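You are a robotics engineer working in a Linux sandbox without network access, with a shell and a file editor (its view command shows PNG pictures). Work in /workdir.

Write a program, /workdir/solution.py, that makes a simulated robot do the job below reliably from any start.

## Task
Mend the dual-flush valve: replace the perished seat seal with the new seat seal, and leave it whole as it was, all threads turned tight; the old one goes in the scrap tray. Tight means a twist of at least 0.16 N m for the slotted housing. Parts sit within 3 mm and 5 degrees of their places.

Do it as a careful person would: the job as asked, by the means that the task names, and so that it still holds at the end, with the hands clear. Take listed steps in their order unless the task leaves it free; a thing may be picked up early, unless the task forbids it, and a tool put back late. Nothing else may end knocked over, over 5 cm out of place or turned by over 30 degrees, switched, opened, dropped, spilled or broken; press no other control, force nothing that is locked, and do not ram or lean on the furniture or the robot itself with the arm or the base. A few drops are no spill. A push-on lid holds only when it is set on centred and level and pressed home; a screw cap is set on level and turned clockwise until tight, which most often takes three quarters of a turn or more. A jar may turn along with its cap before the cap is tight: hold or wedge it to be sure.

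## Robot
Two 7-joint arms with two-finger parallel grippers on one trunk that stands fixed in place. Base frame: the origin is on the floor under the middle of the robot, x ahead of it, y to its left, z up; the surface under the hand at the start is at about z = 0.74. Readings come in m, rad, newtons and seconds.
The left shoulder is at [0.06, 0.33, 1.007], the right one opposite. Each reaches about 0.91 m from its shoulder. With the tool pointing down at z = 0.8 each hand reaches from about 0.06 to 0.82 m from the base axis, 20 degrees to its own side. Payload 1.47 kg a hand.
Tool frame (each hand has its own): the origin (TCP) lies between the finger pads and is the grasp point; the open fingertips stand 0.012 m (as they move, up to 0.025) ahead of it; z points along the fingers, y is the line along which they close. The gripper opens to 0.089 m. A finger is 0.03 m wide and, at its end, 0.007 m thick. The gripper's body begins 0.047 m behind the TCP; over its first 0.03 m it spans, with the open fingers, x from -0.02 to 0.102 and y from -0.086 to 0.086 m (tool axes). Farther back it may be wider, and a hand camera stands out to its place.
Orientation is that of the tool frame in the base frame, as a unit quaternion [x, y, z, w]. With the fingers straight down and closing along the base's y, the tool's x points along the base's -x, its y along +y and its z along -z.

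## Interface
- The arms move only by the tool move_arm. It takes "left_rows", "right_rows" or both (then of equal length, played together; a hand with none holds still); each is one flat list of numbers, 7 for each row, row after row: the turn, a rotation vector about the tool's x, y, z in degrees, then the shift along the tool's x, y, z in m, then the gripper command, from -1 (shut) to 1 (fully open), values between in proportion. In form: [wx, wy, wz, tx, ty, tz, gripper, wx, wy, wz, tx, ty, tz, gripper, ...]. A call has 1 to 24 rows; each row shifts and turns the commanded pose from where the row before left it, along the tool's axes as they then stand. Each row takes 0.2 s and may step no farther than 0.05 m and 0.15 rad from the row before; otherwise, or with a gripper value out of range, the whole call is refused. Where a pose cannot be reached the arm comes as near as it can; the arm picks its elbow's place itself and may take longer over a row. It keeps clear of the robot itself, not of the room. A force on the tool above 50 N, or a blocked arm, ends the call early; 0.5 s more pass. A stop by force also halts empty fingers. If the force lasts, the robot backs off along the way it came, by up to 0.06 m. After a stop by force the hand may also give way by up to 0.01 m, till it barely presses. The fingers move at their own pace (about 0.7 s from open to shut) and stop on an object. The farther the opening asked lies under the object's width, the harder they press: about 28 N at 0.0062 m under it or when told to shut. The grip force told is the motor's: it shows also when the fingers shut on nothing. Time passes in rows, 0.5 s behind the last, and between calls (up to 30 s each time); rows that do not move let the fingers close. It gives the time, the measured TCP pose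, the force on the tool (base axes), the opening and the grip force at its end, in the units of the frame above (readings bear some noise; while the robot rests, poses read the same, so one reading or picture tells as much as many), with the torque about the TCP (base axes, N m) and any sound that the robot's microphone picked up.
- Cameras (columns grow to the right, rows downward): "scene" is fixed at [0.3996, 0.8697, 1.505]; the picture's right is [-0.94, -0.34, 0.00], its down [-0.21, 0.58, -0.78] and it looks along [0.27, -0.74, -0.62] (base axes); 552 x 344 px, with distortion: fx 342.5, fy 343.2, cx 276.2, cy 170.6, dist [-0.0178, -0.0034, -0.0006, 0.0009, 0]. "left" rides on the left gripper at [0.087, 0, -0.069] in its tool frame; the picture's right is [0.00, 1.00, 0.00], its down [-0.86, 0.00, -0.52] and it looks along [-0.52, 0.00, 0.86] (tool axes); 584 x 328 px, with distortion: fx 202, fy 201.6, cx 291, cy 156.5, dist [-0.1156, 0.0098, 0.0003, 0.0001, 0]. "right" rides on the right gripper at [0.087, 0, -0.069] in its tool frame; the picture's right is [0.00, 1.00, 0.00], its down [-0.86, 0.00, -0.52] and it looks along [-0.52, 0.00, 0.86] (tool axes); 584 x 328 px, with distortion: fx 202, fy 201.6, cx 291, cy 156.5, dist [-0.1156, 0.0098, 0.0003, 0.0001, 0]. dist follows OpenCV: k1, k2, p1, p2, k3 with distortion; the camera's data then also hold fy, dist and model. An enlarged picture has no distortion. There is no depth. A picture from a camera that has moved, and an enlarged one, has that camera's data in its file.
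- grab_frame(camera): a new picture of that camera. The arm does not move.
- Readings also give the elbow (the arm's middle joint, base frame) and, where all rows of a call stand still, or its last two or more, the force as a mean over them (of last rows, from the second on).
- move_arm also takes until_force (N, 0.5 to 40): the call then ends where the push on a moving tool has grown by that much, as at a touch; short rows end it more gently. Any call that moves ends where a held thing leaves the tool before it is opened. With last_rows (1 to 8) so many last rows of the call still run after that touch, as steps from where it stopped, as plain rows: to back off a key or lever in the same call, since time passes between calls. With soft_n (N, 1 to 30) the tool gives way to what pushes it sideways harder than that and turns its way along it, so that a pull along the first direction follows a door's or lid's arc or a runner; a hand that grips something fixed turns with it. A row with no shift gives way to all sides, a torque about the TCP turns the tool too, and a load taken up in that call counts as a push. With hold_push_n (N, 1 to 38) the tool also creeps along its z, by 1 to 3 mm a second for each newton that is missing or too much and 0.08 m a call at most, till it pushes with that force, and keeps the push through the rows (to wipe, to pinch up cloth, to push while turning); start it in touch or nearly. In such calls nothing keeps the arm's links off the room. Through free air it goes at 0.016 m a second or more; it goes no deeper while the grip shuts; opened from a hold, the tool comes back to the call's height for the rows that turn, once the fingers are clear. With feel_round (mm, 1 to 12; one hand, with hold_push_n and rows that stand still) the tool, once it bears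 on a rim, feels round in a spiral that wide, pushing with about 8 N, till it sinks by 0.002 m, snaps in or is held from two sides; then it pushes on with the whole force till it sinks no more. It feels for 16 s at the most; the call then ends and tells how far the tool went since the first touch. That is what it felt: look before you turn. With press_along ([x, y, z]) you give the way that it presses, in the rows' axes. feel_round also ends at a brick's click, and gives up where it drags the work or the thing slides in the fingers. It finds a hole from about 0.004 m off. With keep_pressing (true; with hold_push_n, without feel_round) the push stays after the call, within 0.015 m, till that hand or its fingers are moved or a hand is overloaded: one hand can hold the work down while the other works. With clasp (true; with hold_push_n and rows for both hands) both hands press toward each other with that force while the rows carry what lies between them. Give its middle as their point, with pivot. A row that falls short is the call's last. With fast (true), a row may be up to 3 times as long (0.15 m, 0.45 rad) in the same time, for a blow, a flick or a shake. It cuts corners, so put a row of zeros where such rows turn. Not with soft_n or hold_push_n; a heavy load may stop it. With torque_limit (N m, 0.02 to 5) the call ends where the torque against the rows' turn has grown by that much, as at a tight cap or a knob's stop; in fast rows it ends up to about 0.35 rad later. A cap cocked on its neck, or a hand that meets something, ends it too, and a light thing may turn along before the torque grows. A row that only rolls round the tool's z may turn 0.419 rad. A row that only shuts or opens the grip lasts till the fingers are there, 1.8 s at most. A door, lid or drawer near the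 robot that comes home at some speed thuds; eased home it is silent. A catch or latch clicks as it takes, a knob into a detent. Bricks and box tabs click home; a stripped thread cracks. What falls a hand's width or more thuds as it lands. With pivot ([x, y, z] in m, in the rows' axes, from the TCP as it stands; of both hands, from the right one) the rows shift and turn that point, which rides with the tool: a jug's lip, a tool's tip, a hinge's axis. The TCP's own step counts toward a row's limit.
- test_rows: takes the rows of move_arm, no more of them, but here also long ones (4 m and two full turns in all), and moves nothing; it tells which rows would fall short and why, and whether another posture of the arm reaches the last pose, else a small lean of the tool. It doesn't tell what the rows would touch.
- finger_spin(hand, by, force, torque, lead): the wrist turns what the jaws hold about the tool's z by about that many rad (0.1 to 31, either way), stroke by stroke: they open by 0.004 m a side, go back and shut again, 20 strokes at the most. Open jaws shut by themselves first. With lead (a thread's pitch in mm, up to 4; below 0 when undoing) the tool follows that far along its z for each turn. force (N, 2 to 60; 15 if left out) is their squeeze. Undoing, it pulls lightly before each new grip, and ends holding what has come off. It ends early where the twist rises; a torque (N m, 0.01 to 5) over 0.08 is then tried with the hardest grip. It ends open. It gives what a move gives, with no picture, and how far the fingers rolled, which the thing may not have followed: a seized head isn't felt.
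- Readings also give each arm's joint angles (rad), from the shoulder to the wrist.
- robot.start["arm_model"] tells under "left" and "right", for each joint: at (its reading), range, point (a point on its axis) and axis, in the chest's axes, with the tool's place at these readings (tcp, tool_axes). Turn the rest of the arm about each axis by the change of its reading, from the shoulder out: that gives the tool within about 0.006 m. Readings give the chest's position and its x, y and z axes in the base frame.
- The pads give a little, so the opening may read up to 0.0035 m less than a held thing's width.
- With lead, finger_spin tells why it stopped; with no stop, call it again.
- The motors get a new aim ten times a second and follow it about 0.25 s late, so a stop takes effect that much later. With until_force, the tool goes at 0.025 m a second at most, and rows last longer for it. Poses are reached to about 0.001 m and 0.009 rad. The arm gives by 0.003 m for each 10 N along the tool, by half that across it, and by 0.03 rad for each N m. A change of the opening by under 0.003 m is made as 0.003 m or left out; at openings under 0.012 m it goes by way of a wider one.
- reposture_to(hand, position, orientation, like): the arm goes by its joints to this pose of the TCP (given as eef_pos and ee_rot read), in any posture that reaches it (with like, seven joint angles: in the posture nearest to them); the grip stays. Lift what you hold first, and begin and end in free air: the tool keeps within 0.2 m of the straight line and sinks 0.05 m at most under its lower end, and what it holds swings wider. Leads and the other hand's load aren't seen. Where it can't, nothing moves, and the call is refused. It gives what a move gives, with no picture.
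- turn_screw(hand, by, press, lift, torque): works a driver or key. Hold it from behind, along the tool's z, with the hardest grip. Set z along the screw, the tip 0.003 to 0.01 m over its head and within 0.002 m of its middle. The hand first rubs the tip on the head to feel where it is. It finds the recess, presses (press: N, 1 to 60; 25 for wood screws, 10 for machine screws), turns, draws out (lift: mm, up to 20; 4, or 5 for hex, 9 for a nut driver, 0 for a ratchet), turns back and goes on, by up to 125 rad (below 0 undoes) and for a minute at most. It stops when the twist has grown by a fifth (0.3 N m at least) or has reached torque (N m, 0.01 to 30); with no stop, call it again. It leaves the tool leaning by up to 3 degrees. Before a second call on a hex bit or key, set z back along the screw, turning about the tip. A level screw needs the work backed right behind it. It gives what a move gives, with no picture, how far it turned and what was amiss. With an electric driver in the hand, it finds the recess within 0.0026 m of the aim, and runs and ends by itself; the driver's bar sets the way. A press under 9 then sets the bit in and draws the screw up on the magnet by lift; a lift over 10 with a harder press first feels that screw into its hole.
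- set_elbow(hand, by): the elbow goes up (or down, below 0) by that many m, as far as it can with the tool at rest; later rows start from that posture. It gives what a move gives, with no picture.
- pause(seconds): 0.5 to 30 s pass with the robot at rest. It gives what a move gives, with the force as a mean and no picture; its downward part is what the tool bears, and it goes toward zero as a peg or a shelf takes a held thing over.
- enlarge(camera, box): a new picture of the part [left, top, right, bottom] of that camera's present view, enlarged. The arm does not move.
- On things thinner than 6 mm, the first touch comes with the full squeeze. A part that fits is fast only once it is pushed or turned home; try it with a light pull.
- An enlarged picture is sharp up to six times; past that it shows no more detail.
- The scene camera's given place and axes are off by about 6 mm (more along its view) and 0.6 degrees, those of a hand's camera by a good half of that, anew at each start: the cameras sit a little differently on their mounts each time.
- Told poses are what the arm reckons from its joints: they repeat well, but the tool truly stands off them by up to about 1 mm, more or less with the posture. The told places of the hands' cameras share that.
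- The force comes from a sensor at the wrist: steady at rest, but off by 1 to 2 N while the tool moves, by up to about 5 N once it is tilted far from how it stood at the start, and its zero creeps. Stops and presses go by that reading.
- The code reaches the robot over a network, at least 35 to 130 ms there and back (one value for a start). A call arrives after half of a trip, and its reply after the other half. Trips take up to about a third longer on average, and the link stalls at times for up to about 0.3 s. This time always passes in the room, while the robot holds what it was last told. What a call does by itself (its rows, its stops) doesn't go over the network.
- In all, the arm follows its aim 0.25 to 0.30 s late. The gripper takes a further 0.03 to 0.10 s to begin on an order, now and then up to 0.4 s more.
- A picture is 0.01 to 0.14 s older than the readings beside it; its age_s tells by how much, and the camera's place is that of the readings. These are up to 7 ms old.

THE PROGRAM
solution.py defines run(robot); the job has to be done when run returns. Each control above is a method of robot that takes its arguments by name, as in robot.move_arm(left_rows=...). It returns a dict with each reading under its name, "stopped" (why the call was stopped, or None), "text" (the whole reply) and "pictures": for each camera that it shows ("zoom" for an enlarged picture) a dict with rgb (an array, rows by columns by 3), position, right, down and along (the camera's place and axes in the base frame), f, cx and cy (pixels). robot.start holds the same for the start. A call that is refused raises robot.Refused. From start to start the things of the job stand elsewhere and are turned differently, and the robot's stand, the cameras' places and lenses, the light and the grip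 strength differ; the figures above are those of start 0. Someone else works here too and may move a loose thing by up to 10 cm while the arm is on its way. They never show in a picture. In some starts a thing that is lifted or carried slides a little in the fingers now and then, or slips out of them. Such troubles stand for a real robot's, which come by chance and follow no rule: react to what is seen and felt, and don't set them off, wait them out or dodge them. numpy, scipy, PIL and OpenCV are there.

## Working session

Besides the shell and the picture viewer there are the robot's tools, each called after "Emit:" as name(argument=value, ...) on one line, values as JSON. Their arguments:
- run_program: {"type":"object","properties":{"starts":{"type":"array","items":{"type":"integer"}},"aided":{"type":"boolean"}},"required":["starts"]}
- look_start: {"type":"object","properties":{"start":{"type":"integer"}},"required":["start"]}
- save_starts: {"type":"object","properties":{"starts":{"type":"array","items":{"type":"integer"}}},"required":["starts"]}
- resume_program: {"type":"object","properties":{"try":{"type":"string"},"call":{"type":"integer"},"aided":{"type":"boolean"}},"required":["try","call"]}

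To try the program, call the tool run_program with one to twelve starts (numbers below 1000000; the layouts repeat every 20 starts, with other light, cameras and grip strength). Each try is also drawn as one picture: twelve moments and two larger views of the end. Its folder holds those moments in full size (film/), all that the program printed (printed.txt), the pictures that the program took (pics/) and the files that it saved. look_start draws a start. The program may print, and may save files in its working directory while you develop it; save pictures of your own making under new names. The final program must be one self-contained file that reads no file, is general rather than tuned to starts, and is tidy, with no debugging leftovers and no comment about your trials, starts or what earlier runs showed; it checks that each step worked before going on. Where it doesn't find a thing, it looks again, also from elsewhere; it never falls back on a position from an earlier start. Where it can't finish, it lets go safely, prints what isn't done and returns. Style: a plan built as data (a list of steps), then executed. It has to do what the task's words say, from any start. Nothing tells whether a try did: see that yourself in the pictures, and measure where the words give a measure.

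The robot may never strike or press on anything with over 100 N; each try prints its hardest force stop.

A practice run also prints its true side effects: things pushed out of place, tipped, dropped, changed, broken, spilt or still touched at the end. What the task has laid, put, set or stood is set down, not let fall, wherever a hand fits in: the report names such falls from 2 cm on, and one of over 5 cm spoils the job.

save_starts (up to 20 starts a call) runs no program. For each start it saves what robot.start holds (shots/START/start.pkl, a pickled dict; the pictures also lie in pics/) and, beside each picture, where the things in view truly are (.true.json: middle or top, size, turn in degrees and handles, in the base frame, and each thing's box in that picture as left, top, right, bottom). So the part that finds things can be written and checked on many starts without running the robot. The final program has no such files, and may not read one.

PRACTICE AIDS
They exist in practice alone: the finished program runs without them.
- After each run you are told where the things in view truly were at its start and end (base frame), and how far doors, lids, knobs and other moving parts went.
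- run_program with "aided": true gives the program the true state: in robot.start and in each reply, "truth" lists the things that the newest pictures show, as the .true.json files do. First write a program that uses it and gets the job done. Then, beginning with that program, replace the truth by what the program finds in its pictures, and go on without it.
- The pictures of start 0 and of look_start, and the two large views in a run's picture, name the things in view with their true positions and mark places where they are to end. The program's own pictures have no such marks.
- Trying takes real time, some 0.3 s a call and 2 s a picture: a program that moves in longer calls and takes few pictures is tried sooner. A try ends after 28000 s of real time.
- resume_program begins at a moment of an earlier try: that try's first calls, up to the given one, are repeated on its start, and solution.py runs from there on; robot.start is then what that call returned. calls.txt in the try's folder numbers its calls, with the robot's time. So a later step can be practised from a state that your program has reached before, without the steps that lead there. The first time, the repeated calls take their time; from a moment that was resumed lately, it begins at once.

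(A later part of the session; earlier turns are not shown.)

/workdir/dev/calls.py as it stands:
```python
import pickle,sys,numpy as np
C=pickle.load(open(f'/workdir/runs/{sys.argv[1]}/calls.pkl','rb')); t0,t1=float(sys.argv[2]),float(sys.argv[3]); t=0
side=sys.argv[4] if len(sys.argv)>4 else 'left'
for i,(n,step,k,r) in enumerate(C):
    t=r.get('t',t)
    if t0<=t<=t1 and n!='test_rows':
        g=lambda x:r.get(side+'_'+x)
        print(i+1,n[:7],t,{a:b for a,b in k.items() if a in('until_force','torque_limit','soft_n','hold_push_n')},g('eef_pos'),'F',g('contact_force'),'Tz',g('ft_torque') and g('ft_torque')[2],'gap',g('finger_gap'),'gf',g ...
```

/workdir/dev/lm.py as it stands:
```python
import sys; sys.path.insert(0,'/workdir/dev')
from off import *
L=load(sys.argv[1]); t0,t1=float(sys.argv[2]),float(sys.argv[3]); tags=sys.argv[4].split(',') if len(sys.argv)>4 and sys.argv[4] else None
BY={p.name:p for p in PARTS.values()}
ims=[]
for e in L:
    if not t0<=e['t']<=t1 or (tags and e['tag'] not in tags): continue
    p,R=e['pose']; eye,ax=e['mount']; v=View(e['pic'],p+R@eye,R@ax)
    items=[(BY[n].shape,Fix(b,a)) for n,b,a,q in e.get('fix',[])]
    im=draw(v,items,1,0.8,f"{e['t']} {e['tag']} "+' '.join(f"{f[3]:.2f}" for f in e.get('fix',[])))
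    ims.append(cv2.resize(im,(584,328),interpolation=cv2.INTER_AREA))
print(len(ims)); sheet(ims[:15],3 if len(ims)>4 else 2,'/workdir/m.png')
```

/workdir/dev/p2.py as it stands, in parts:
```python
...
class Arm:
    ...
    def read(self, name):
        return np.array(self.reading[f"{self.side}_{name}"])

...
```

```bash
cd /workdir && cut -c1-150 runs/027_start22/dev.txt
```

```text
# find the valve, the new seal and the scrap tray t=0 call=0
  tray [3.9, -3.2]
  spot new seat  t=9.8 q=0.89 tilt=0.0 err=[-1.8, -1.3, 0.0] T=0 yaw=-64.0
  tube err [0.9, -0.6, 0.4] right
# take off the top cap t=13.9 call=18
   ! t=24.2 ['heard: pop']
  hand top cap t=25.2 q=0.87 tilt=0.6 err=[0.7, -0.2, 0.5] T=0 yaw=-90.0
     slide [-0.9, -0.1, 0.4] gap 0.0304 gf 27.4
  spot at [-0.18  0.1 ]
  near top cap t=41.5 q=0.98 tilt=0.0 err=[-0.2, -1.5, 0.7] T=0 yaw=-71.0
# take off the stop collar t=41.5 call=39
  hand stop coll t=55.4 q=0.84 tilt=0.1 err=[0.4, -0.8, 0.3] T=0 yaw=-90.0
     slide [-0.6, -0.1, 0.1] gap 0.0372 gf 27.5
  spot at [-0.1  -0.18]
  near stop coll t=71.8 q=1.00 tilt=0.0 err=[0.6, -0.5, 0.6] T=0 yaw=-104.0
# unscrew the housing t=71.8 call=60
  palm -46.6 [0.74, 0.57, -0.35, 1.39, 0.2, 1.21, -2.97]
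  unstraddle wound -0.2 T [ 0.03 -0.03  0.  ] grips 0
# take off the housing t=125.1 call=91
  hand slotted h t=139.9 q=0.87 tilt=0.3 err=[0.1, -1.3, 1.0] T=0 yaw=-72.0
     slide [-0.2, -0.3, 2.0] gap 0.0578 gf 27.8
  spot at [-0.28  0.26]
  near slotted h t=158.0 q=0.89 tilt=0.0 err=[0.1, -0.7, 0.9] T=0 yaw=-36.0
# take off the ballast ring t=158.0 call=112
  hand ballast r t=173.0 q=0.89 tilt=0.1 err=[0.9, -0.8, 0.6] T=0 yaw=-90.0
     slide [0.1, 0.0, -0.6] gap 0.0353 gf 28.1
  spot at [-0.28  0.14]
  near ballast r t=189.6 q=0.86 tilt=0.0 err=[0.8, -0.7, -0.2] T=0 yaw=-60.0
# take off the float t=189.6 call=133
  hand half-flus t=206.1 q=0.80 tilt=0.4 err=[0.1, -0.7, 0.7] T=1 yaw=-88.0
     slide [-1.7, -0.1, 1.0] gap 0.0441 gf 27.7
  spot at [-0.1  -0.44]
  near half-flus t=223.6 q=0.80 tilt=0.0 err=[0.8, -0.3, 0.6] T=0 yaw=-137.0
# take off the lift disc t=223.6 call=154
  hand lift disc t=243.5 q=0.87 tilt=0.1 err=[0.4, -0.7, 0.5] T=0 yaw=-90.0
     slide [-0.4, -0.1, 0.5] gap 0.0312 gf 27.8
  spot at [-0.32  0.4 ]
  near lift disc t=261.2 q=0.93 tilt=0.0 err=[0.1, -1.3, 0.1] T=0 yaw=-57.0
# lay the perished seal in the scrap tray t=261.2 call=175
  hand perished  t=279.2 q=0.64 tilt=1.0 err=[-0.4, -0.7, 1.7] T=2 yaw=-90.0
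     slide [0.3, -0.1, -0.6] gap 0.0304 gf 12.8
  tray [4.5, -0.1]
  tray [5.7, -0.8]
  spot perished  t=300.5 q=1.00 tilt=0.0 err=[4.0, 1.1, -3.6] T=0 yaw=-120.0
# fit the new seal t=300.5 call=202
  spot new seat  t=303.7 q=1.00 tilt=0.0 err=[-0.6, -0.8, 0.4] T=0 yaw=-64.0
  near new seat  t=311.4 q=1.00 tilt=0.0 err=[1.3, -0.1, 0.4] T=0 yaw=-64.0
   ! t=318.6 ['stopped in row 1 (right hand): the held thing left the tool; the commanded pose is now the measured one']
  hand new seat  t=320.4 q=0.71 tilt=1.5 err=[-0.7, -0.2, 0.3] T=1 yaw=-65.0
     slide [0.7, -0.2, -5.0] gap 0.0376 gf 4.4
  hand new seat  t=326.6 q=0.94 tilt=1.0 err=[-0.4, -0.8, 0.9] T=1 yaw=-84.0
     slide [0.8, -0.2, -4.8] gap 0.0376 gf 4.6
  down 0.3 [-0.1  0.2  0. ] stops 2
  seat new seat  t=346.3 q=0.89 tilt=0.3 err=[1.8, -0.6, 0.7] T=0 yaw=-85.0
     level 0.3
# fit the lift disc t=346.3 call=234
  spot lift disc t=350.8 q=0.78 tilt=0.0 err=[0.4, -0.3, 0.4] T=0 yaw=-57.0
  near lift disc t=358.5 q=0.94 tilt=0.0 err=[0.3, -1.1, 0.3] T=0 yaw=-57.0
  hand lift disc t=365.6 q=0.78 tilt=0.1 err=[0.4, -0.3, 0.4] T=0 yaw=-57.0
     slide [0.1, -0.1, 0.4] gap 0.0315 gf 27.7
  hand lift disc t=372.5 q=0.90 tilt=0.3 err=[-0.1, -0.3, 0.7] T=0 yaw=-92.0
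     slide [-0.0, -0.2, 0.4] gap 0.0315 gf 27.9
  down 0.8 [-0.3  0.3  0.3] stops 1
  seat lift disc t=391.9 q=0.83 tilt=1.3 err=[0.7, -0.8, -0.8] T=0 yaw=-91.0
     level -1.2
# fit the float t=391.9 call=265
  spot half-flus t=396.6 q=1.00 tilt=0.0 err=[-0.1, 0.3, 0.4] T=0 yaw=-137.0
  near half-flus t=404.1 q=0.80 tilt=0.0 err=[0.7, -0.3, 0.6] T=0 yaw=-137.0
  hand half-flus t=411.6 q=0.70 tilt=0.1 err=[-0.1, -0.7, 0.4] T=0 yaw=-137.0
     slide [-0.0, -0.1, 1.3] gap 0.0445 gf 27.7
  hand half-flus t=418.8 q=0.78 tilt=3.0 err=[0.9, -0.5, 1.1] T=3 yaw=-91.0
     slide [1.7, -0.1, -0.6] gap 0.0445 gf 27.4
  down 1.3 [-2.8 -0.5  1. ] stops 2
  seat half-flus t=438.1 q=0.95 tilt=1.2 err=[1.0, -0.9, 1.0] T=0 yaw=-91.0
     level 0.6
# fit the ballast ring t=438.1 call=297
  spot ballast r t=441.7 q=1.00 tilt=0.0 err=[-2.1, -0.6, 0.4] T=0 yaw=-60.0
  near ballast r t=449.5 q=0.89 tilt=0.0 err=[0.9, -0.5, 0.2] T=0 yaw=-60.0
  hand ballast r t=456.3 q=0.79 tilt=0.2 err=[1.8, -0.6, 0.4] T=0 yaw=-60.0
     slide [-0.3, 0.0, 0.3] gap 0.0353 gf 28.0
  hand ballast r t=462.4 q=0.84 tilt=0.6 err=[0.9, -0.1, 1.0] T=1 yaw=-90.0
     slide [-0.1, 0.0, 0.5] gap 0.0353 gf 28.4
  down 0.9 [-0.2  0.2  0.2] stops 1
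  seat ballast r t=477.1 q=0.84 tilt=3.1 err=[1.7, -0.2, -1.8] T=0 yaw=-90.0
     level -2.2
# fit the housing t=477.1 call=327
   ! t=478.6 ['test_rows', 'right hand would fall short: row 1 (row 1: joint 1, 7 at its end (1 is at the shoulder); short by 0.113 m and 0.314 rad; a
   ! t=482.4 ['reposture_to', '']
  spot slotted h t=483.4 q=1.00 tilt=0.0 err=[1.5, -0.9, 0.4] T=0 yaw=-36.0
  near slotted h t=489.3 q=0.87 tilt=0.0 err=[0.1, -0.7, 1.2] T=0 yaw=-36.0
  hand slotted h t=497.9 q=0.88 tilt=0.1 err=[0.4, -1.2, 0.9] T=0 yaw=-36.0
     slide [-0.4, -0.3, 0.1] gap 0.0578 gf 27.4
  hand slotted h t=504.6 q=0.86 tilt=0.5 err=[-0.5, -1.0, 0.7] T=0 yaw=-72.0
     slide [-0.5, 0.0, 0.2] gap 0.0578 gf 28.7
  down 0.7 [ 0.1 -0.1 -0.2] stops 1
# screw the housing tight t=524.6 call=359
  palm -46.4 [0.77, 0.59, -0.4, 1.37, 0.23, 1.23, -2.99]
   ! t=568.8 ['stopped in row 20 (right hand): the torque grew by the amount asked; the commanded pose is now the measured one']
  unstraddle wound 225.2 T [-0.02 -0.04  0.27] grips 3
# fit the stop collar t=580.4 call=387
  spot stop coll t=583.4 q=1.00 tilt=0.0 err=[0.1, 0.5, 0.4] T=0 yaw=-104.0
  near stop coll t=591.1 q=1.00 tilt=0.0 err=[1.0, -0.4, 0.6] T=0 yaw=-104.0
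  hand stop coll t=598.0 q=0.84 tilt=0.3 err=[0.5, -0.6, 1.1] T=0 yaw=-104.0
     slide [0.0, 0.0, 0.1] gap 0.0372 gf 28.3
  hand stop coll t=603.9 q=0.92 tilt=0.2 err=[0.2, -0.8, 0.6] T=1 yaw=-90.0
     slide [0.2, -0.0, 0.1] gap 0.0372 gf 28.1
  down 0.7 [-0.4  0.2  0.2] stops 1
  seat stop coll t=615.6 q=0.93 tilt=1.6 err=[0.1, -0.2, 0.4] T=0 yaw=-90.0
     level -0.1
# press on the top cap t=615.6 call=416
  spot top cap t=618.6 q=1.00 tilt=0.0 err=[-0.1, -0.3, 0.4] T=0 yaw=-71.0
  near top cap t=626.1 q=0.98 tilt=0.0 err=[-0.4, -1.2, 1.0] T=0 yaw=-71.0
  hand top cap t=633.4 q=0.82 tilt=0.2 err=[0.6, -0.4, 1.1] T=0 yaw=-71.0
     slide [0.6, -0.0, 0.1] gap 0.0304 gf 28.2
  hand top cap t=639.2 q=0.82 tilt=0.8 err=[0.4, -0.3, 0.6] T=1 yaw=-90.0
     slide [0.8, -0.1, 0.1] gap 0.0304 gf 27.2
   ! t=649.6 ['heard: snap']
  down 0.3 [-4.  -1.3 11.2] stops 2
  seat top cap t=653.4 q=0.93 tilt=0.1 err=[0.8, -0.4, 0.7] T=0 yaw=-90.0
     level 0.3
# take the hands clear t=653.4 call=449
The valve is mended.
```

```bash
cd /workdir && python3 dev/calls.py 027_start21 512 516 right; python3 dev/calls.py 027_start21 552 582 right | cut -c1-210; python3 dev/lm.py 027_start21 505 592
```

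```text
335 move_ar 512.8 {} [0.4753, -0.5247, 0.8003] F [-1.6, 0.7, 0.1] Tz 0.05 gap 0.036 gf 23.0  
336 enlarge 512.8 {} None F None Tz None gap None gf None  
337 move_ar 514.2 {} [0.475, -0.5244, 0.9236] F [-1.5, 1.1, 0.2] Tz 0.02 gap 0.0 gf 18.9 stopped in row 4 (right hand): the held thing left the tool; the comma 
338 move_ar 515.9 {'until_force': 15} [0.4753, -0.5245, 0.9436] F [-1.7, 0.8, 0.6] Tz 0.04 gap 0.0 gf 18.6  
365 move_ar 552.6 {'until_force': 5} [0.6541, -0.1886, 0.9222] F [-1.5, 0.5, -0.5] Tz -0.05 gap 0.0352 gf 23.2  
366 move_ar 554.3 {'until_force': 5} [0.6543, -0.1882, 0.9206] F [-1.6, 0.2, 0.6] Tz -0.04 gap 0.0352 gf 22.9 stopped in row 4 (right hand): the force on the tool changed by as muc 
367 move_ar 555.4 {} [0.6544, -0.1882, 0.9208] F [-1.6, 0.5, 0.1] Tz -0.05 gap 0.0536 gf 0.0  
368 move_ar 556.3 {} [0.6537, -0.1883, 0.9231] F [-1.6, 0.4, 0.3] Tz -0.04 gap 0.0536 gf 0.1  
369 move_ar 558.0 {} [0.5941, -0.1853, 0.9229] F [-2.0, 0.8, -0.3] Tz -0.08 gap 0.0536 gf 0.0  
370 enlarge 558.0 {} None F None Tz None gap None gf None  
371 move_ar 560.2 {'until_force': 15} [0.5939, -0.1846, 0.9534] F [-1.7, 0.3, -0.1] Tz -0.03 gap 0.0536 gf 0.1  
372 move_ar 561.6 {} [0.5943, -0.1857, 1.0459] F [-1.5, 0.4, -0.1] Tz -0.04 gap 0.0536 gf 0.2  
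373 move_ar 562.9 {} [0.5958, -0.1865, 0.9347] F [-1.5, 0.5, 0.2] Tz -0.05 gap 0.0536 gf 0.1  
374 move_ar 564.3 {'until_force': 8} [0.5945, -0.1863, 0.916] F [-1.3, 0.4, 0.1] Tz -0.03 gap 0.0536 gf 0.0  
375 move_ar 567.6 {'until_force': 6} [0.6558, -0.1896, 0.9151] F [-1.7, 0.2, -0.2] Tz -0.02 gap 0.0536 gf 0.1  
376 move_ar 568.9 {} [0.6558, -0.1896, 0.9153] F [-1.4, 0.5, 0.6] Tz -0.05 gap 0.0352 gf 22.6  
377 move_ar 570.3 {'until_force': 14} [0.6565, -0.1899, 0.9287] F [-1.7, 0.5, 0.1] Tz -0.05 gap 0.0352 gf 0.1  
378 move_ar 571.0 {} [0.6562, -0.1893, 0.9287] F [-0.1, 2.5, 0.1] Tz -0.05 gap 0.022 gf 22.9 stopped in row 1 (right hand): the held thing left the tool; the comma 
379 move_ar 572.4 {'until_force': 15} [0.6562, -0.1892, 0.9288] F [-3.1, 1.2, 0.0] Tz -0.21 gap 0.022 gf 22.7 stopped in row 4 (right hand): the force on the tool changed by as muc 
380 move_ar 573.7 {} [0.6485, -0.1986, 0.9633] F [10.5, -2.5, -3.3] Tz -0.1 gap 0.0216 gf 23.2 stopped in row 3 (right hand): the force on the tool passed its limit  
381 move_ar 575.5 {'until_force': 15} [0.6485, -0.1986, 0.9641] F [6.3, 2.5, -9.2] Tz -0.2 gap 0.0216 gf 22.6 stopped in row 5 (right hand): the force on the tool changed by as muc 
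382 move_ar 576.8 {} [0.6432, -0.2015, 0.9913] F [5.6, 1.8, -2.0] Tz -0.19 gap 0.0216 gf 22.2 stopped in row 3 (right hand): the force on the tool passed its limit  
383 move_ar 578.4 {'until_force': 15} [0.6428, -0.2015, 0.9918] F [6.8, 2.3, -9.9] Tz -0.12 gap 0.0216 gf 22.5 stopped in row 4 (right hand): the force on the tool changed by as muc 
384 move_ar 579.8 {} [0.6386, -0.2015, 1.0498] F [-1.6, 0.5, 0.4] Tz -0.04 gap 0.0 gf 18.5 stopped in row 2 (right hand): the held thing left the tool; the comma 
385 move_ar 581.4 {'until_force': 15} [0.6387, -0.2008, 1.0701] F [-1.4, 0.5, 0.1] Tz -0.04 gap 0.0 gf 18.8  
386 enlarge 581.4 {} None F None Tz None gap None gf None  
12
```

View /workdir/m.png

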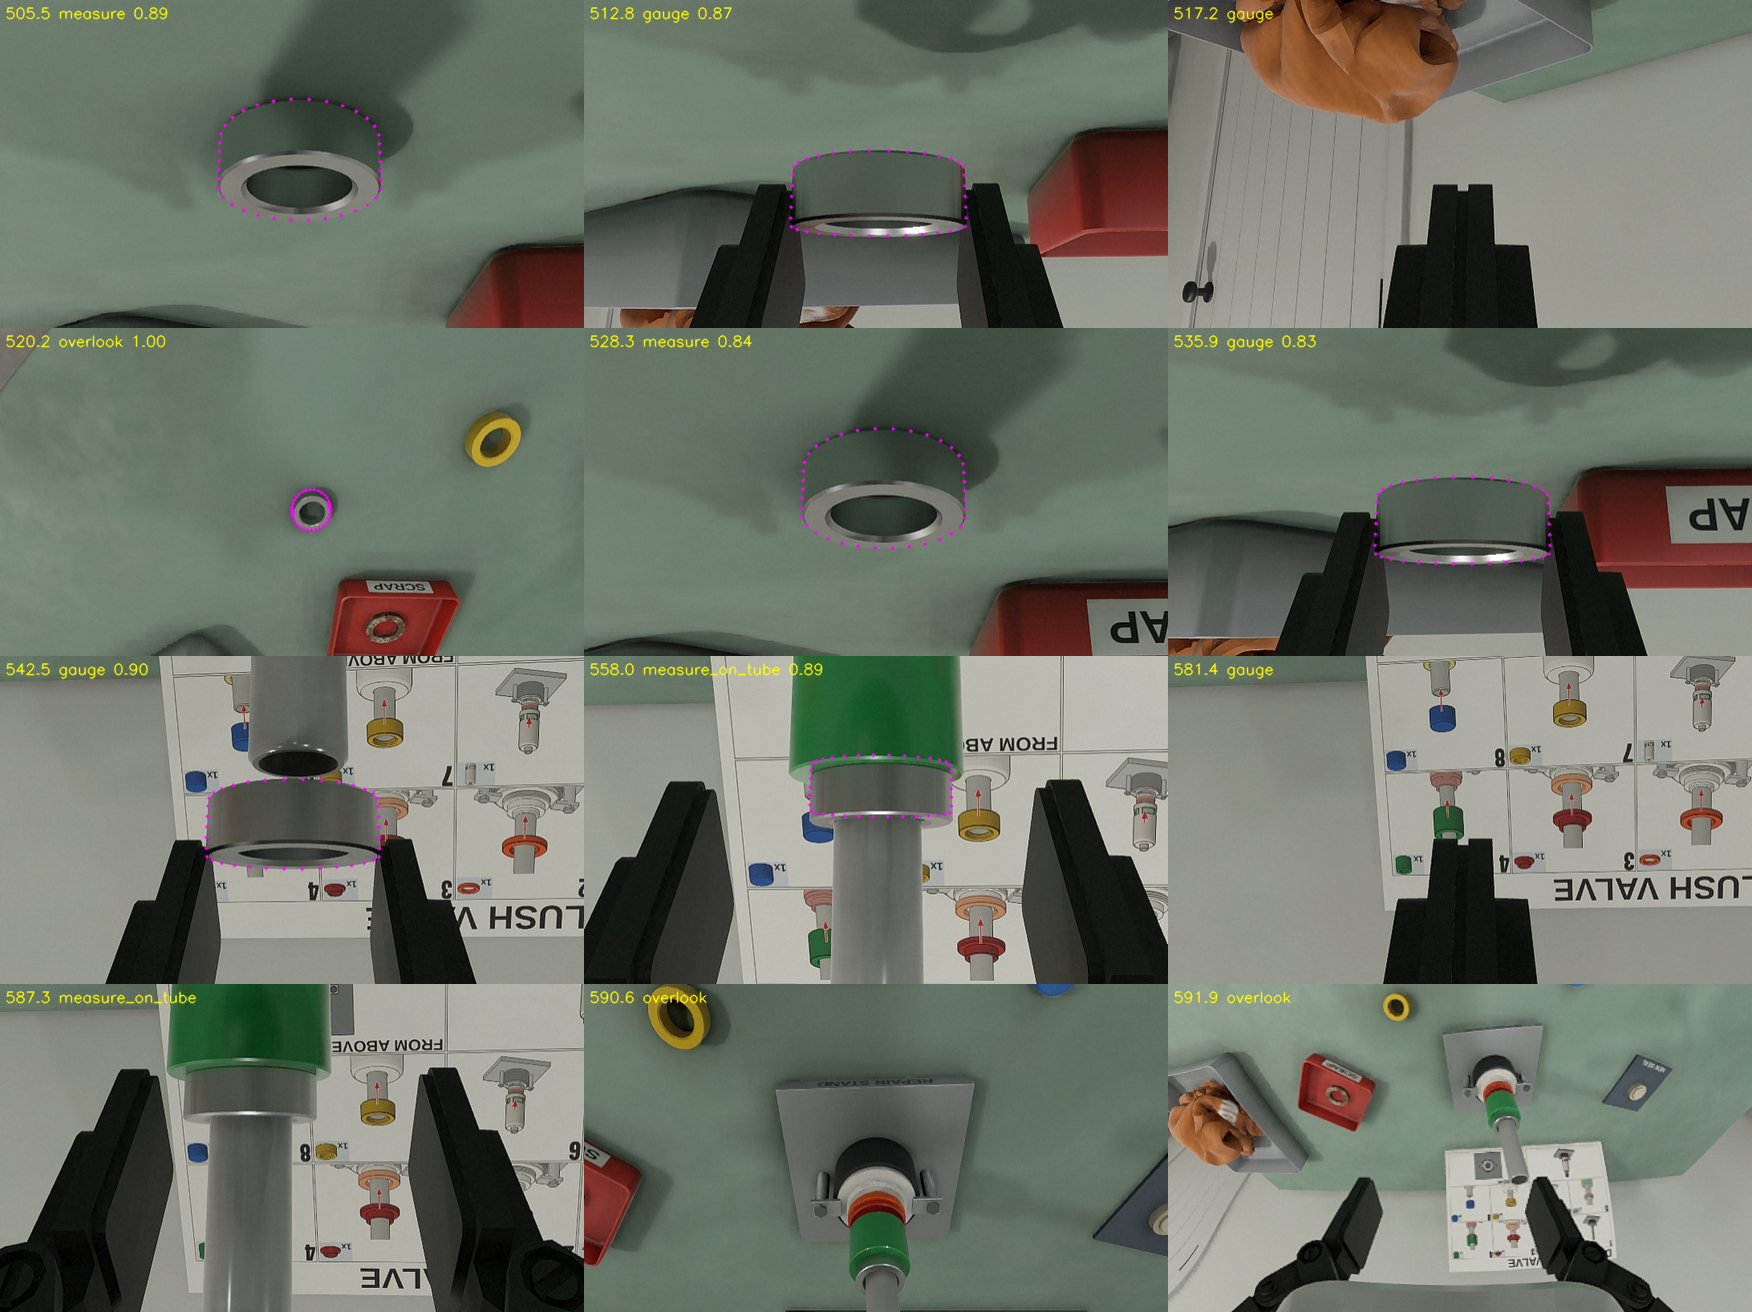

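```bash
cd /workdir && cat > dev/slides.py <<'E'
import sys,re,glob
for r in sys.argv[1:]:
  for f in sorted(glob.glob(f'/workdir/runs/{r}*/dev.txt')):
    L=open(f).read().split('\n'); out=[]
    for i,l in enumerate(L):
        if l.startswith('  hand '):
            v=eval(re.search(r'\[.*?\]',L[i+1]).group()); t=re.search(r't=([\d.]+)',l).group(1); tl=float(re.search(r'tilt=([\d.]+)',l).group(1))
            if max(map(abs,v))>2.4 or tl>2.5: out.append(f"{l[7:14]}@{t} {v} tilt{tl}")
        if 'left the tool' in l and l.startswith('   !'): out.append('ALARM@'+re.search(r't=([\d.]+)',l).group(1))
    print(f.split('/')[3],'; '.join(out))
E
python3 dev/slides.py 027; grep -A1 -E "^  (hand|seat|near)" runs/027_start23/dev.txt | grep -v "^--" | awk '/q=0\.[0-6]/' | cut -c1-140;  sed -n '/^# fit the new/,/^# fit the lift/p' runs/027_start2[13]/dev.txt | cut -c1-150
```

```text
027_start20 perishe@293.7 [0.8, 0.0, -2.6] tilt2.2; ALARM@335.7
027_start21 ALARM@65.5; ALARM@367.0; new sea@369.0 [-0.4, 0.1, -6.7] tilt0.5; new sea@375.3 [-0.6, 0.1, -6.7] tilt0.7; ALARM@514.2; ballast@542.5 [0.4, 0.0, -5.3] tilt0.6; ALARM@571.0; ALARM@579.8
027_start22 ALARM@318.6; new sea@320.4 [0.7, -0.2, -5.0] tilt1.5; new sea@326.6 [0.8, -0.2, -4.8] tilt1.0; half-fl@418.8 [1.7, -0.1, -0.6] tilt3.0
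027_start23 new sea@314.2 [0.0, -0.1, -8.5] tilt1.0; new sea@320.2 [0.1, -0.1, -8.6] tilt0.8
# fit the new seal t=348.3 call=227
  spot new seat  t=351.9 q=0.99 tilt=0.0 err=[-0.4, -0.9, 0.7] T=0 yaw=-103.0
  near new seat  t=359.9 q=1.00 tilt=0.0 err=[-0.1, 0.7, 0.5] T=0 yaw=-103.0
   ! t=367.0 ['stopped in row 1 (right hand): the held thing left the tool; the commanded pose is now the measured one']
  hand new seat  t=369.0 q=0.82 tilt=0.5 err=[-0.0, 0.7, 24.1] T=0 yaw=-103.0
     slide [-0.4, 0.1, -6.7] gap 0.0388 gf 3.2
  hand new seat  t=375.3 q=0.94 tilt=0.7 err=[-7.3, -310.7, 237.8] T=0 yaw=-103.0
     slide [-0.6, 0.1, -6.7] gap 0.0388 gf 3.6
  down -0.1 [-1.5  0.6  0.7] stops 2
  seat new seat  t=396.2 q=0.89 tilt=0.4 err=[-7.4, -310.1, 65.7] T=0 yaw=-103.0
     level -0.0
# fit the lift disc t=396.2 call=259
# fit the new seal t=294.5 call=202
  spot new seat  t=297.8 q=1.00 tilt=0.0 err=[-1.4, -0.2, 0.2] T=0 yaw=-63.0
  near new seat  t=306.7 q=1.00 tilt=0.0 err=[1.1, 0.4, 0.1] T=0 yaw=-63.0
  hand new seat  t=314.2 q=0.91 tilt=1.0 err=[-0.2, -0.2, 1.1] T=0 yaw=-64.0
     slide [0.0, -0.1, -8.5] gap 0.0396 gf 3.5
  hand new seat  t=320.2 q=0.97 tilt=0.8 err=[-0.7, 0.9, 0.3] T=0 yaw=-85.0
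     slide [0.1, -0.1, -8.6] gap 0.0396 gf 2.9
  down 0.6 [1.2 0.8 0.8] stops 1
  seat new seat  t=339.5 q=0.89 tilt=0.2 err=[0.4, 0.4, 0.2] T=0 yaw=-87.0
     level -0.1
# fit the lift disc t=339.5 call=233
```

```bash
cd /workdir; ls; ls dev; cat dev/p1.py
```

```text
__pycache__
dev
lay.py
m.png
pics
runs
shots
solution.py
start0
calls.py
collect.py
e1.py
e10.py
e11.py
e2.py
e3.py
e4.py
e5.py
e6.py
e7.py
e8.py
e9.py
lib.py
lm.py
logmont.py
main.py
mk.sh
mkr.py
mkx.py
mont.py
off.py
p1.py
p2.py
slides.py
t1.py
t10.py
t11.py
t2.py
t3.py
t4.py
t5.py
t6.py
t7.py
t8.py
t9.py
vis.py
wrap.py
x1.py
x2.py
x3.py
x4.py
x5.py
xh.py
"""Mend a dual-flush valve: strip it, swap its seat seal and build it up again.

Every loose part is a ring or a cup on the valve's upright tube. The hand carries each one leaning
forward and pinched near the fingers' lowest corner, so that the gripper's body passes the tube
and its camera sees the part side on. Parts are found by colour and then measured by laying their
outlines on the edges of the picture. Only the housing's thread is worked from above.
"""
import math
from dataclasses import dataclass, field

import cv2
import numpy as np
from scipy.ndimage import gaussian_filter1d
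from scipy.spatial.transform import Rotation

# ---------------------------------------------------------------- geometry

UP = np.array([0.0, 0.0, 1.0])
FINGERS_DOWN = np.diag([-1.0, 1.0, -1.0])


def unit(v):
    return v / np.maximum(np.linalg.norm(v, axis=-1, keepdims=True), 1e-12)


def spin(rotvec):
    return Rotation.from_rotvec(rotvec).as_matrix()


def ramp(x, zero, one):
    return np.clip((x - zero) / (one - zero), 0.0, 1.0)


def apart(a, b):
    """The distance between places, heights left aside."""
    return np.linalg.norm((np.asarray(a) - b)[..., :2], axis=-1)


def at_height(point, z):
    return np.array([point[0], point[1], z])


def tool_axes(yaw, lean):
    """The fingers point down, leaning forward by lean towards the heading yaw (degrees)."""
    return spin(UP * math.radians(yaw)) @ spin([0, -math.radians(lean), 0]) @ FINGERS_DOWN


def level_axes(axes):
    """Ahead, sideways and up, for a tool whose fingers close level."""
    side = unit(axes[:, 1] * [1, 1, 0])
    return np.column_stack([np.cross(side, UP), side, UP])


def lattice(*spans):
    """All combinations of the (first, last, step) spans, one to a row."""
    ticks = [np.arange(first, last + step / 2, step) for first, last, step in spans]
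    return np.stack(np.meshgrid(*ticks, indexing="ij"), -1).reshape(-1, len(spans))


@dataclass
class Fix:
    """Where a thing is: its origin, its axes, and the share of its edges that a picture bears out."""
    base: np.ndarray
    axes: np.ndarray = field(default_factory=lambda: np.eye(3))
    quality: float = 0.0

    @property
    def axis(self):
        return self.axes[:, 2]

    @property
    def tilt(self):
        return math.degrees(math.acos(np.clip(self.axis[2], -1, 1)))


@dataclass(frozen=True)
class Shape:
    """Coaxial drums (radius, bottom, top, rounding below, rounding above), maybe with a bore on top.

    A rounding of None marks an end that runs on into something else and so has no edge."""
    drums: tuple
    bore: float = 0.0

    @property
    def radius(self):
        return max(drum[0] for drum in self.drums)

    @property
    def height(self):
        return max(drum[2] for drum in self.drums)

    def edges(self, base, axes, eye, count=14):
        """Points on the outline seen from eye, their tangents, their outward sides, which are in sight."""
        axis, base = axes[:, 2], np.asarray(base, float)[..., None, :]
        height = np.sum((eye - base) * axis, -1, keepdims=True)
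        across = eye - base - height * axis
        span = np.maximum(np.linalg.norm(across, axis=-1, keepdims=True), 1e-9)
        near, side = across / span, np.cross(axis, across / span)
        steps = ((np.arange(count) + 0.5) / count)[:, None]
        found = []

        def radial(angle):
            return np.cos(angle) * near + np.sin(angle) * side

        def add(points, tangents, outward, swell=0.0):
            normals = unit(np.cross(tangents, points - eye))
            normals *= np.where(np.sum(normals * outward, -1, keepdims=True) < 0, -1, 1)
            found.append((points + swell * normals, tangents + 0 * points, normals))

        for radius, low, high, soft_low, soft_high in self.drums:
            limb = np.arccos(np.minimum(radius / span, 1.0))
            for level, soft, sign in ((low, soft_low, -1), (high, soft_high, 1)):
                if soft is not None:
                    facing = (height - level) * sign > 0
                    out = radial(np.where(facing, limb + steps * 2 * (np.pi - limb), (2 * steps - 1) * limb))
                    add(base + (radius - soft) * out + (level - sign * soft) * axis,
                        np.cross(axis, out), out + sign * axis, soft)
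            if high - low > 0.002:
                levels = np.linspace(low + (soft_low or 0), high - (soft_high or 0),
                                     2 + min(count, int((high - low) * count / 0.04)))
                for out in (radial(limb), radial(-limb)):
                    add(base + radius * out + (levels[1:, None] + levels[:-1, None]) / 2 * axis, axis, out)
        if self.bore:
            out = radial(steps * 2 * np.pi)
            add(base + self.bore * out + self.height * axis, np.cross(axis, out), -out)
        points, tangents, normals = (np.concatenate(group, -2) for group in zip(*found))
        return points, tangents, normals, ~self.hides(points + 0.0005 * normals - base, axis, eye - base)

    def hides(self, points, axis, eye):
        """Which of the points one of the drums hides from eye."""
        hidden = np.zeros(points.shape[:-1], bool)
        if len(self.drums) == 1:
            return hidden
        rays = eye - points
        rise, level = rays @ axis + 1e-12, points @ axis
        flat_points, flat_rays = points - level[..., None] * axis, rays - rise[..., None] * axis
        closest = -np.sum(flat_points * flat_rays, -1) / np.sum(flat_rays ** 2, -1)
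        for radius, low, high, soft_low, soft_high in self.drums:
            soft = 0.3 * max(soft_low or 0, soft_high or 0)
            ends = (np.array([low + soft, high - soft]) - level[..., None]) / rise[..., None]
            enter, leave = np.maximum(ends.min(-1), 0), ends.max(-1)
            within = flat_points + np.clip(closest, enter, leave)[..., None] * flat_rays
            hidden |= (leave > enter) & (np.linalg.norm(within, axis=-1) < radius - soft)
        return hidden


@dataclass(frozen=True)
class Squashed:
    """A rubber shape pressed to a share of its width along its y."""
    shape: Shape
    share: float

    def edges(self, base, axes, eye, count=14):
        stretch = axes @ np.diag([self.share ** -0.5, self.share, 1]) @ axes.T
        origin = np.asarray(base)[..., None, :]
        points, tangents, normals, seen = self.shape.edges(base, axes, origin + (eye - origin) @ np.linalg.inv(stretch), count)
        return origin + (points - origin) @ stretch, unit(tangents @ stretch), unit(normals @ np.linalg.inv(stretch)), seen


class OpenFingers:
    """The straight edges of the wide open fingers as their own camera sees them, in the tool's axes."""
    # Each edge of the finger on the +y side: its two ends and its outward side, in mm.
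    LINES = np.array([[[14.5, 52.6, 9.0], [14.5, 52.6, -3.5], [0, 1, 0]],
                      [[14.5, 53.4, -7.0], [14.5, 53.4, -16.0], [0, 1, 0]],
                      [[14.5, 47.2, 10.7], [14.5, 50.7, 10.7], [0, 0, 1]],
                      [[10.0, 44.75, 10.8], [-10.0, 44.75, 10.8], [0, -1, 0]],
                      [[-14.5, 44.4, 6.0], [-14.5, 44.4, -22.0], [0, -1, 0]]]) / 1000

    def edges(self, base, axes, eye, count=10):
        lines = np.concatenate([self.LINES, self.LINES * [1, -1, 1]]) @ axes.T
        first, last, outward = np.repeat(lines, count, 0).transpose(1, 0, 2)
        steps = np.tile(np.linspace(0, 1, count), len(lines))[:, None]
        points = np.asarray(base)[..., None, :] + first + steps * (last - first)
        normals = unit(np.cross(last - first, points - eye))
        normals *= np.where(np.sum(normals * outward, -1, keepdims=True) < 0, -1, 1)
        return points, unit(last - first) + 0 * points, normals, np.ones(points.shape[:-1], bool)


# ---------------------------------------------------------------- pictures

GAMMA = 2.2
# Each colour: its hue's middle and half width (degrees), its least and most saturation.
COLOURS = {"blue": (217, 20, 0.40, 2.0), "yellow": (48, 14, 0.45, 2.0), "green": (132, 25, 0.34, 2.0),
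           "red": (2, 11, 0.42, 2.0), "orange": (16, 9, 0.45, 2.0), "brown": (32, 22, 0.22, 0.66)}


def sample(image, uv):
    """The image's values at an array of pixel places."""
    flat = uv.reshape(-1, 2).astype(np.float32)
    padded = np.resize(flat, (len(flat) // 1024 + 1, 1024, 2))
    values = cv2.remap(image, padded, None, cv2.INTER_LINEAR, borderMode=cv2.BORDER_REPLICATE)
    return values.reshape(-1, *image.shape[2:])[:len(flat)].reshape(*uv.shape[:-1], *image.shape[2:])


class View:
    """A picture, with the place and the axes (right, down, along) of its camera."""

    def __init__(self, picture, eye=None, axes=None):
        self.picture, self.rgb = picture, picture["rgb"].astype(np.float32)
        self.eye = np.array(picture["position"]) if eye is None else eye
        self.axes = np.column_stack([picture[k] for k in ("right", "down", "along")]) if axes is None else axes
        self.focal = np.array([picture["f"], picture.get("fy", picture["f"])])
        self.middle = np.array([picture["cx"], picture["cy"]])
        self.lens = picture.get("dist", np.zeros(5))
        self.size = np.array(self.rgb.shape[1::-1])
        self.grain = max(1.0, picture["f"] / 260)  # pixels to the finest step worth looking at
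        self.smooth = cv2.GaussianBlur(self.rgb, (0, 0), 0.6 * self.grain)

    def project(self, points):
        local = (np.asarray(points) - self.eye) @ self.axes
        x, y = np.moveaxis(local[..., :2] / np.maximum(local[..., 2:], 1e-3), -1, 0)
        k1, k2, p1, p2, k3 = self.lens
        r2 = np.minimum(x * x + y * y, 6.0)
        k = 1 + r2 * (k1 + r2 * (k2 + r2 * k3))
        bent = [x * k + 2 * p1 * x * y + p2 * (r2 + 2 * x * x), y * k + 2 * p2 * x * y + p1 * (r2 + 2 * y * y)]
        return np.stack(bent, -1) * self.focal + self.middle

    def shows(self, uv, margin=2):
        return np.all((uv >= margin) & (uv <= self.size - 1 - margin), axis=-1)

    def tint(self, colour):
        """How well each pixel suits a colour, from 0 to 1."""
        hue, saturation, value = np.moveaxis(cv2.cvtColor(self.smooth / 255, cv2.COLOR_RGB2HSV), -1, 0)
        if colour in ("grey", "table"):
            red, green, blue = np.moveaxis(np.log(self.smooth + 3), -1, 0)
            greenness = green - (red + blue) / 2
            bare = (greenness > 0.1) & (saturation < 0.33) & (value > 0.18)
            usual = float(np.median(greenness[bare])) if bare.mean() > 0.05 else 0.16
            likeness = (ramp(greenness, usual - 0.035, usual - 0.085) * ramp(greenness, -0.12, -0.06)
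                        if colour == "grey" else ramp(np.abs(greenness - usual), 0.09, 0.06))
            return likeness * ramp(saturation, 0.38, 0.3) * ramp(value, 0.12, 0.2)
        middle, width, least, most = COLOURS[colour]
        return (ramp(np.abs((hue - middle + 180) % 360 - 180), width + 3, width - 3) * ramp(value, 0.02, 0.06)
                * ramp(saturation, least - 0.08, least + 0.08) * ramp(saturation, most + 0.05, most - 0.05))


def match(view, shape, colour, bases, axes=np.eye(3), slack=0.002):
    """The one of the bases at which the shape stands out best, by colour or else by plain contrast."""
    image = view.tint(colour) if colour else view.smooth
    if colour and len(bases) > 3000:
        radius, _, top = shape.drums[0][:3]
        spots = view.project(bases + axes @ [radius - 0.003, 0, top - 0.0005])
        liking = sample(image, spots) * view.shows(spots)
        bases = bases[np.argsort(-liking)[:int(np.clip(np.sum(liking > 0.3), 1, 12000))]]
    scores = []
    for some in np.array_split(bases, len(bases) // 1500 + 1):
        points, _, normals, seen = shape.edges(some, axes, view.eye, 8)
        inner, outer = view.project(points - slack * normals), view.project(points + slack * normals)
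        step = sample(image, inner) - sample(image, outer)
        step = step if colour else ramp(np.linalg.norm(step, axis=-1), 6, 45)
        counted = seen & view.shows(outer)
        scores.append(np.sum(step * counted, -1) / np.maximum(counted.sum(-1), 0.7 * seen.sum(-1)))
    scores = np.concatenate(scores)
    close = (scores > scores.max() - 0.03) & (np.linalg.norm(bases - bases[scores.argmax()], axis=1) < 4 * slack)
    return Fix(bases[close].mean(0), axes, float(scores.max()))


def feel_edges(view, points, tangents, reach):
    """For each model point: its pixel, its normal, how far along that the picture's edge lies, its weight."""
    uv = view.project(points)
    along = unit(view.project(points + 1e-4 * tangents) - uv)
    out = along[:, ::-1] * [1, -1]
    steps = np.arange(-int(2 * reach + 8), int(2 * reach + 8) + 1) * 0.5
    grid = steps[None, :, None, None] * out[:, None, None] + np.array([[-1], [0], [1]]) * along[:, None, None]
    profile = sample(view.rgb, uv[:, None, None] + view.grain * grid).mean(2)
    # An edge is chosen as the eye would see it, but placed in linear light, where blur doesn't shift it.
    strength, sharp = (2 * np.linalg.norm(gaussian_filter1d(values, 1.4, axis=1, order=1), axis=-1)
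                       for values in (profile, (profile / 255) ** GAMMA))
    peaks = (strength >= np.roll(strength, 1, 1)) & (strength > np.roll(strength, -1, 1)) & (np.abs(steps) <= reach)
    merit = peaks * np.sqrt(strength) * np.exp(-0.5 * (steps / (0.6 * reach)) ** 2)
    each, best = np.arange(len(uv)), np.clip(merit.argmax(1), 2, len(steps) - 3)
    weight = ramp(strength[each, best], 1.5, 6.0) * (merit.max(1) > 0)
    best += np.argmax([sharp[each, best + k] for k in (-1, 0, 1)], 0) - 1
    before, peak, after = (sharp[each, best + k] for k in (-1, 0, 1))
    fine = np.clip(0.5 * (before - after) / np.minimum(before - 2 * peak + after, -1e-9), -0.7, 0.7)
    return uv, out, steps[best] + 0.5 * fine, weight


def fit(view, shape, guess, shifts, turns=(0, 0, 0), prior=None):
    """Shift and turn a shape until its edges lie on those of the picture.

    shifts (m) and turns (degrees) tell how far it may lie from the prior, along the prior's axes."""
    prior = prior or guess
    spread = np.maximum(np.r_[shifts, np.radians(turns)], 1e-7)
    frame, base, axes, quality = prior.axes, guess.base, guess.axes, 0.0
    for reach in (4, 3, 2.5, 2, 1.5, 1.5):
        points, tangents, _, seen = shape.edges(base, axes, view.eye)
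        seen &= view.shows(view.project(points), 3 * view.grain)
        if seen.sum() < 10:
            return Fix(base, axes)
        points = points[seen]
        uv, out, miss, weight = feel_edges(view, points, tangents[seen], reach)
        moves = list(frame.T) + [np.cross(turn, points - base) for turn in frame.T]
        slope = np.stack([np.sum((view.project(points + 1e-5 * move) - uv) * out, -1) for move in moves], -1)
        slope *= spread / (1e-5 * view.grain)
        turned = Rotation.from_matrix(axes @ frame.T).as_rotvec()
        off, step = np.r_[(base - prior.base) @ frame, turned @ frame] / spread, np.zeros(6)
        for width in np.array([0.7, 0.45, 0.3, 0.25]) * reach:
            trust = weight / (1 + ((miss - slope @ step) / width) ** 2) ** 2
            step = np.linalg.solve(slope.T @ (slope * trust[:, None]) + np.eye(6), slope.T @ (trust * miss) - off)
        quality = float(np.mean(weight * (np.abs(miss - slope @ step) < 0.8)))
        base, axes = base + frame @ (step * spread)[:3], spin(frame @ (step * spread)[3:]) @ axes
    return Fix(base, axes, quality)


def best_fit(view, shape, guess, shifts, turns=(0, 0, 0), prior=None):
    """The best of several fits begun a little apart, since a highlight can draw one astray."""
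    nudges = np.array([[0, 0, 0], [0, 0, 0.002], [0, 0, -0.002], [0.003, 0, 0], [-0.003, 0, 0]])
    fits = [fit(view, shape, Fix(guess.base + guess.axes @ nudge, guess.axes), shifts, turns, prior or guess)
            for nudge in nudges]
    return max(fits, key=lambda found: found.quality - 0.03 * (found is not fits[0]))


# ---------------------------------------------------------------- the valve's parts

@dataclass(frozen=True)
class Part:
    name: str
    colour: str
    shape: Shape
    seat: float            # the height of its bottom on the valve, from the tube's top
    width: float           # where it is pinched
    pinch: float           # the height of the fingers' lowest corner over its bottom
    grip: float = 0.0      # the opening asked for to take it; the fingers shut fully on all but rubber
    squeeze: float = 0.0   # and to carry it, once it is lifted

    @property
    def opening(self):
        return 2 * self.shape.radius + 0.017

    @property
    def rubber(self):
        return self.grip > 0


def drum(radius, height, rounding=0.0005):
    return Shape(((radius, 0.0, height, 0.0005, rounding),))


CAP = Part("top cap", "blue", drum(0.0155, 0.022, 0.003), -0.016, 0.031, 0.002)
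COLLAR = Part("stop collar", "yellow", drum(0.019, 0.018), -0.054, 0.038, 0.0015)
HOUSING = Part("slotted housing", "grey", Shape(((0.029, 0.034, 0.12, None, 0.0055), (0.0296, 0.0, 0.018, 0.0, None))),
               -0.169, 0.058, 0.078)
RING = Part("ballast ring", "grey", drum(0.018, 0.012), -0.094, 0.036, 0.0015)
FLOAT = Part("half-flush float", "green", drum(0.0225, 0.04), -0.134, 0.045, 0.008)
DISC = Part("lift disc", "red", Shape(((0.023, 0.0, 0.006, 0.0005, 0.0005), (0.016, 0.006, 0.016, None, 0.0005))),
            -0.150, 0.032, 0.0075)
OLD_SEAL = Part("perished seat seal", "brown", drum(0.024, 0.008), -0.158, 0.048, -0.006, 0.027, 0.027)
NEW_SEAL = Part("new seat seal", "orange", drum(0.024, 0.008), -0.158, 0.048, -0.0055, 0.0435, 0.038)

TUBE = Shape(((0.011, -0.03, 0.0, None, 0.0005),))
VALVE_HEAD = Shape(((0.0155, -0.016, 0.006, 0.0005, 0.003), (0.011, -0.036, -0.016, None, None),
                    (0.019, -0.054, -0.036, 0.0005, 0.0005)))
RING_FACE = Shape(((0.018, 0.0115, 0.012, 0.0, 0.0),), bore=0.0125)  # its sides only mirror the table
TRAY = drum(0.07, 0.035, 0.003)

TABLE = 0.74
TUBE_HEIGHT = 0.239     # of its top over the table
PEDESTAL = 0.016        # of the new seal's bottom over the table
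THREAD_PITCH = 0.0025
THREAD_TURN = 735       # degrees from tight to free
STROKE = 245            # degrees that the wrist turns the housing in one grip
TIGHT = 0.27            # N m
```

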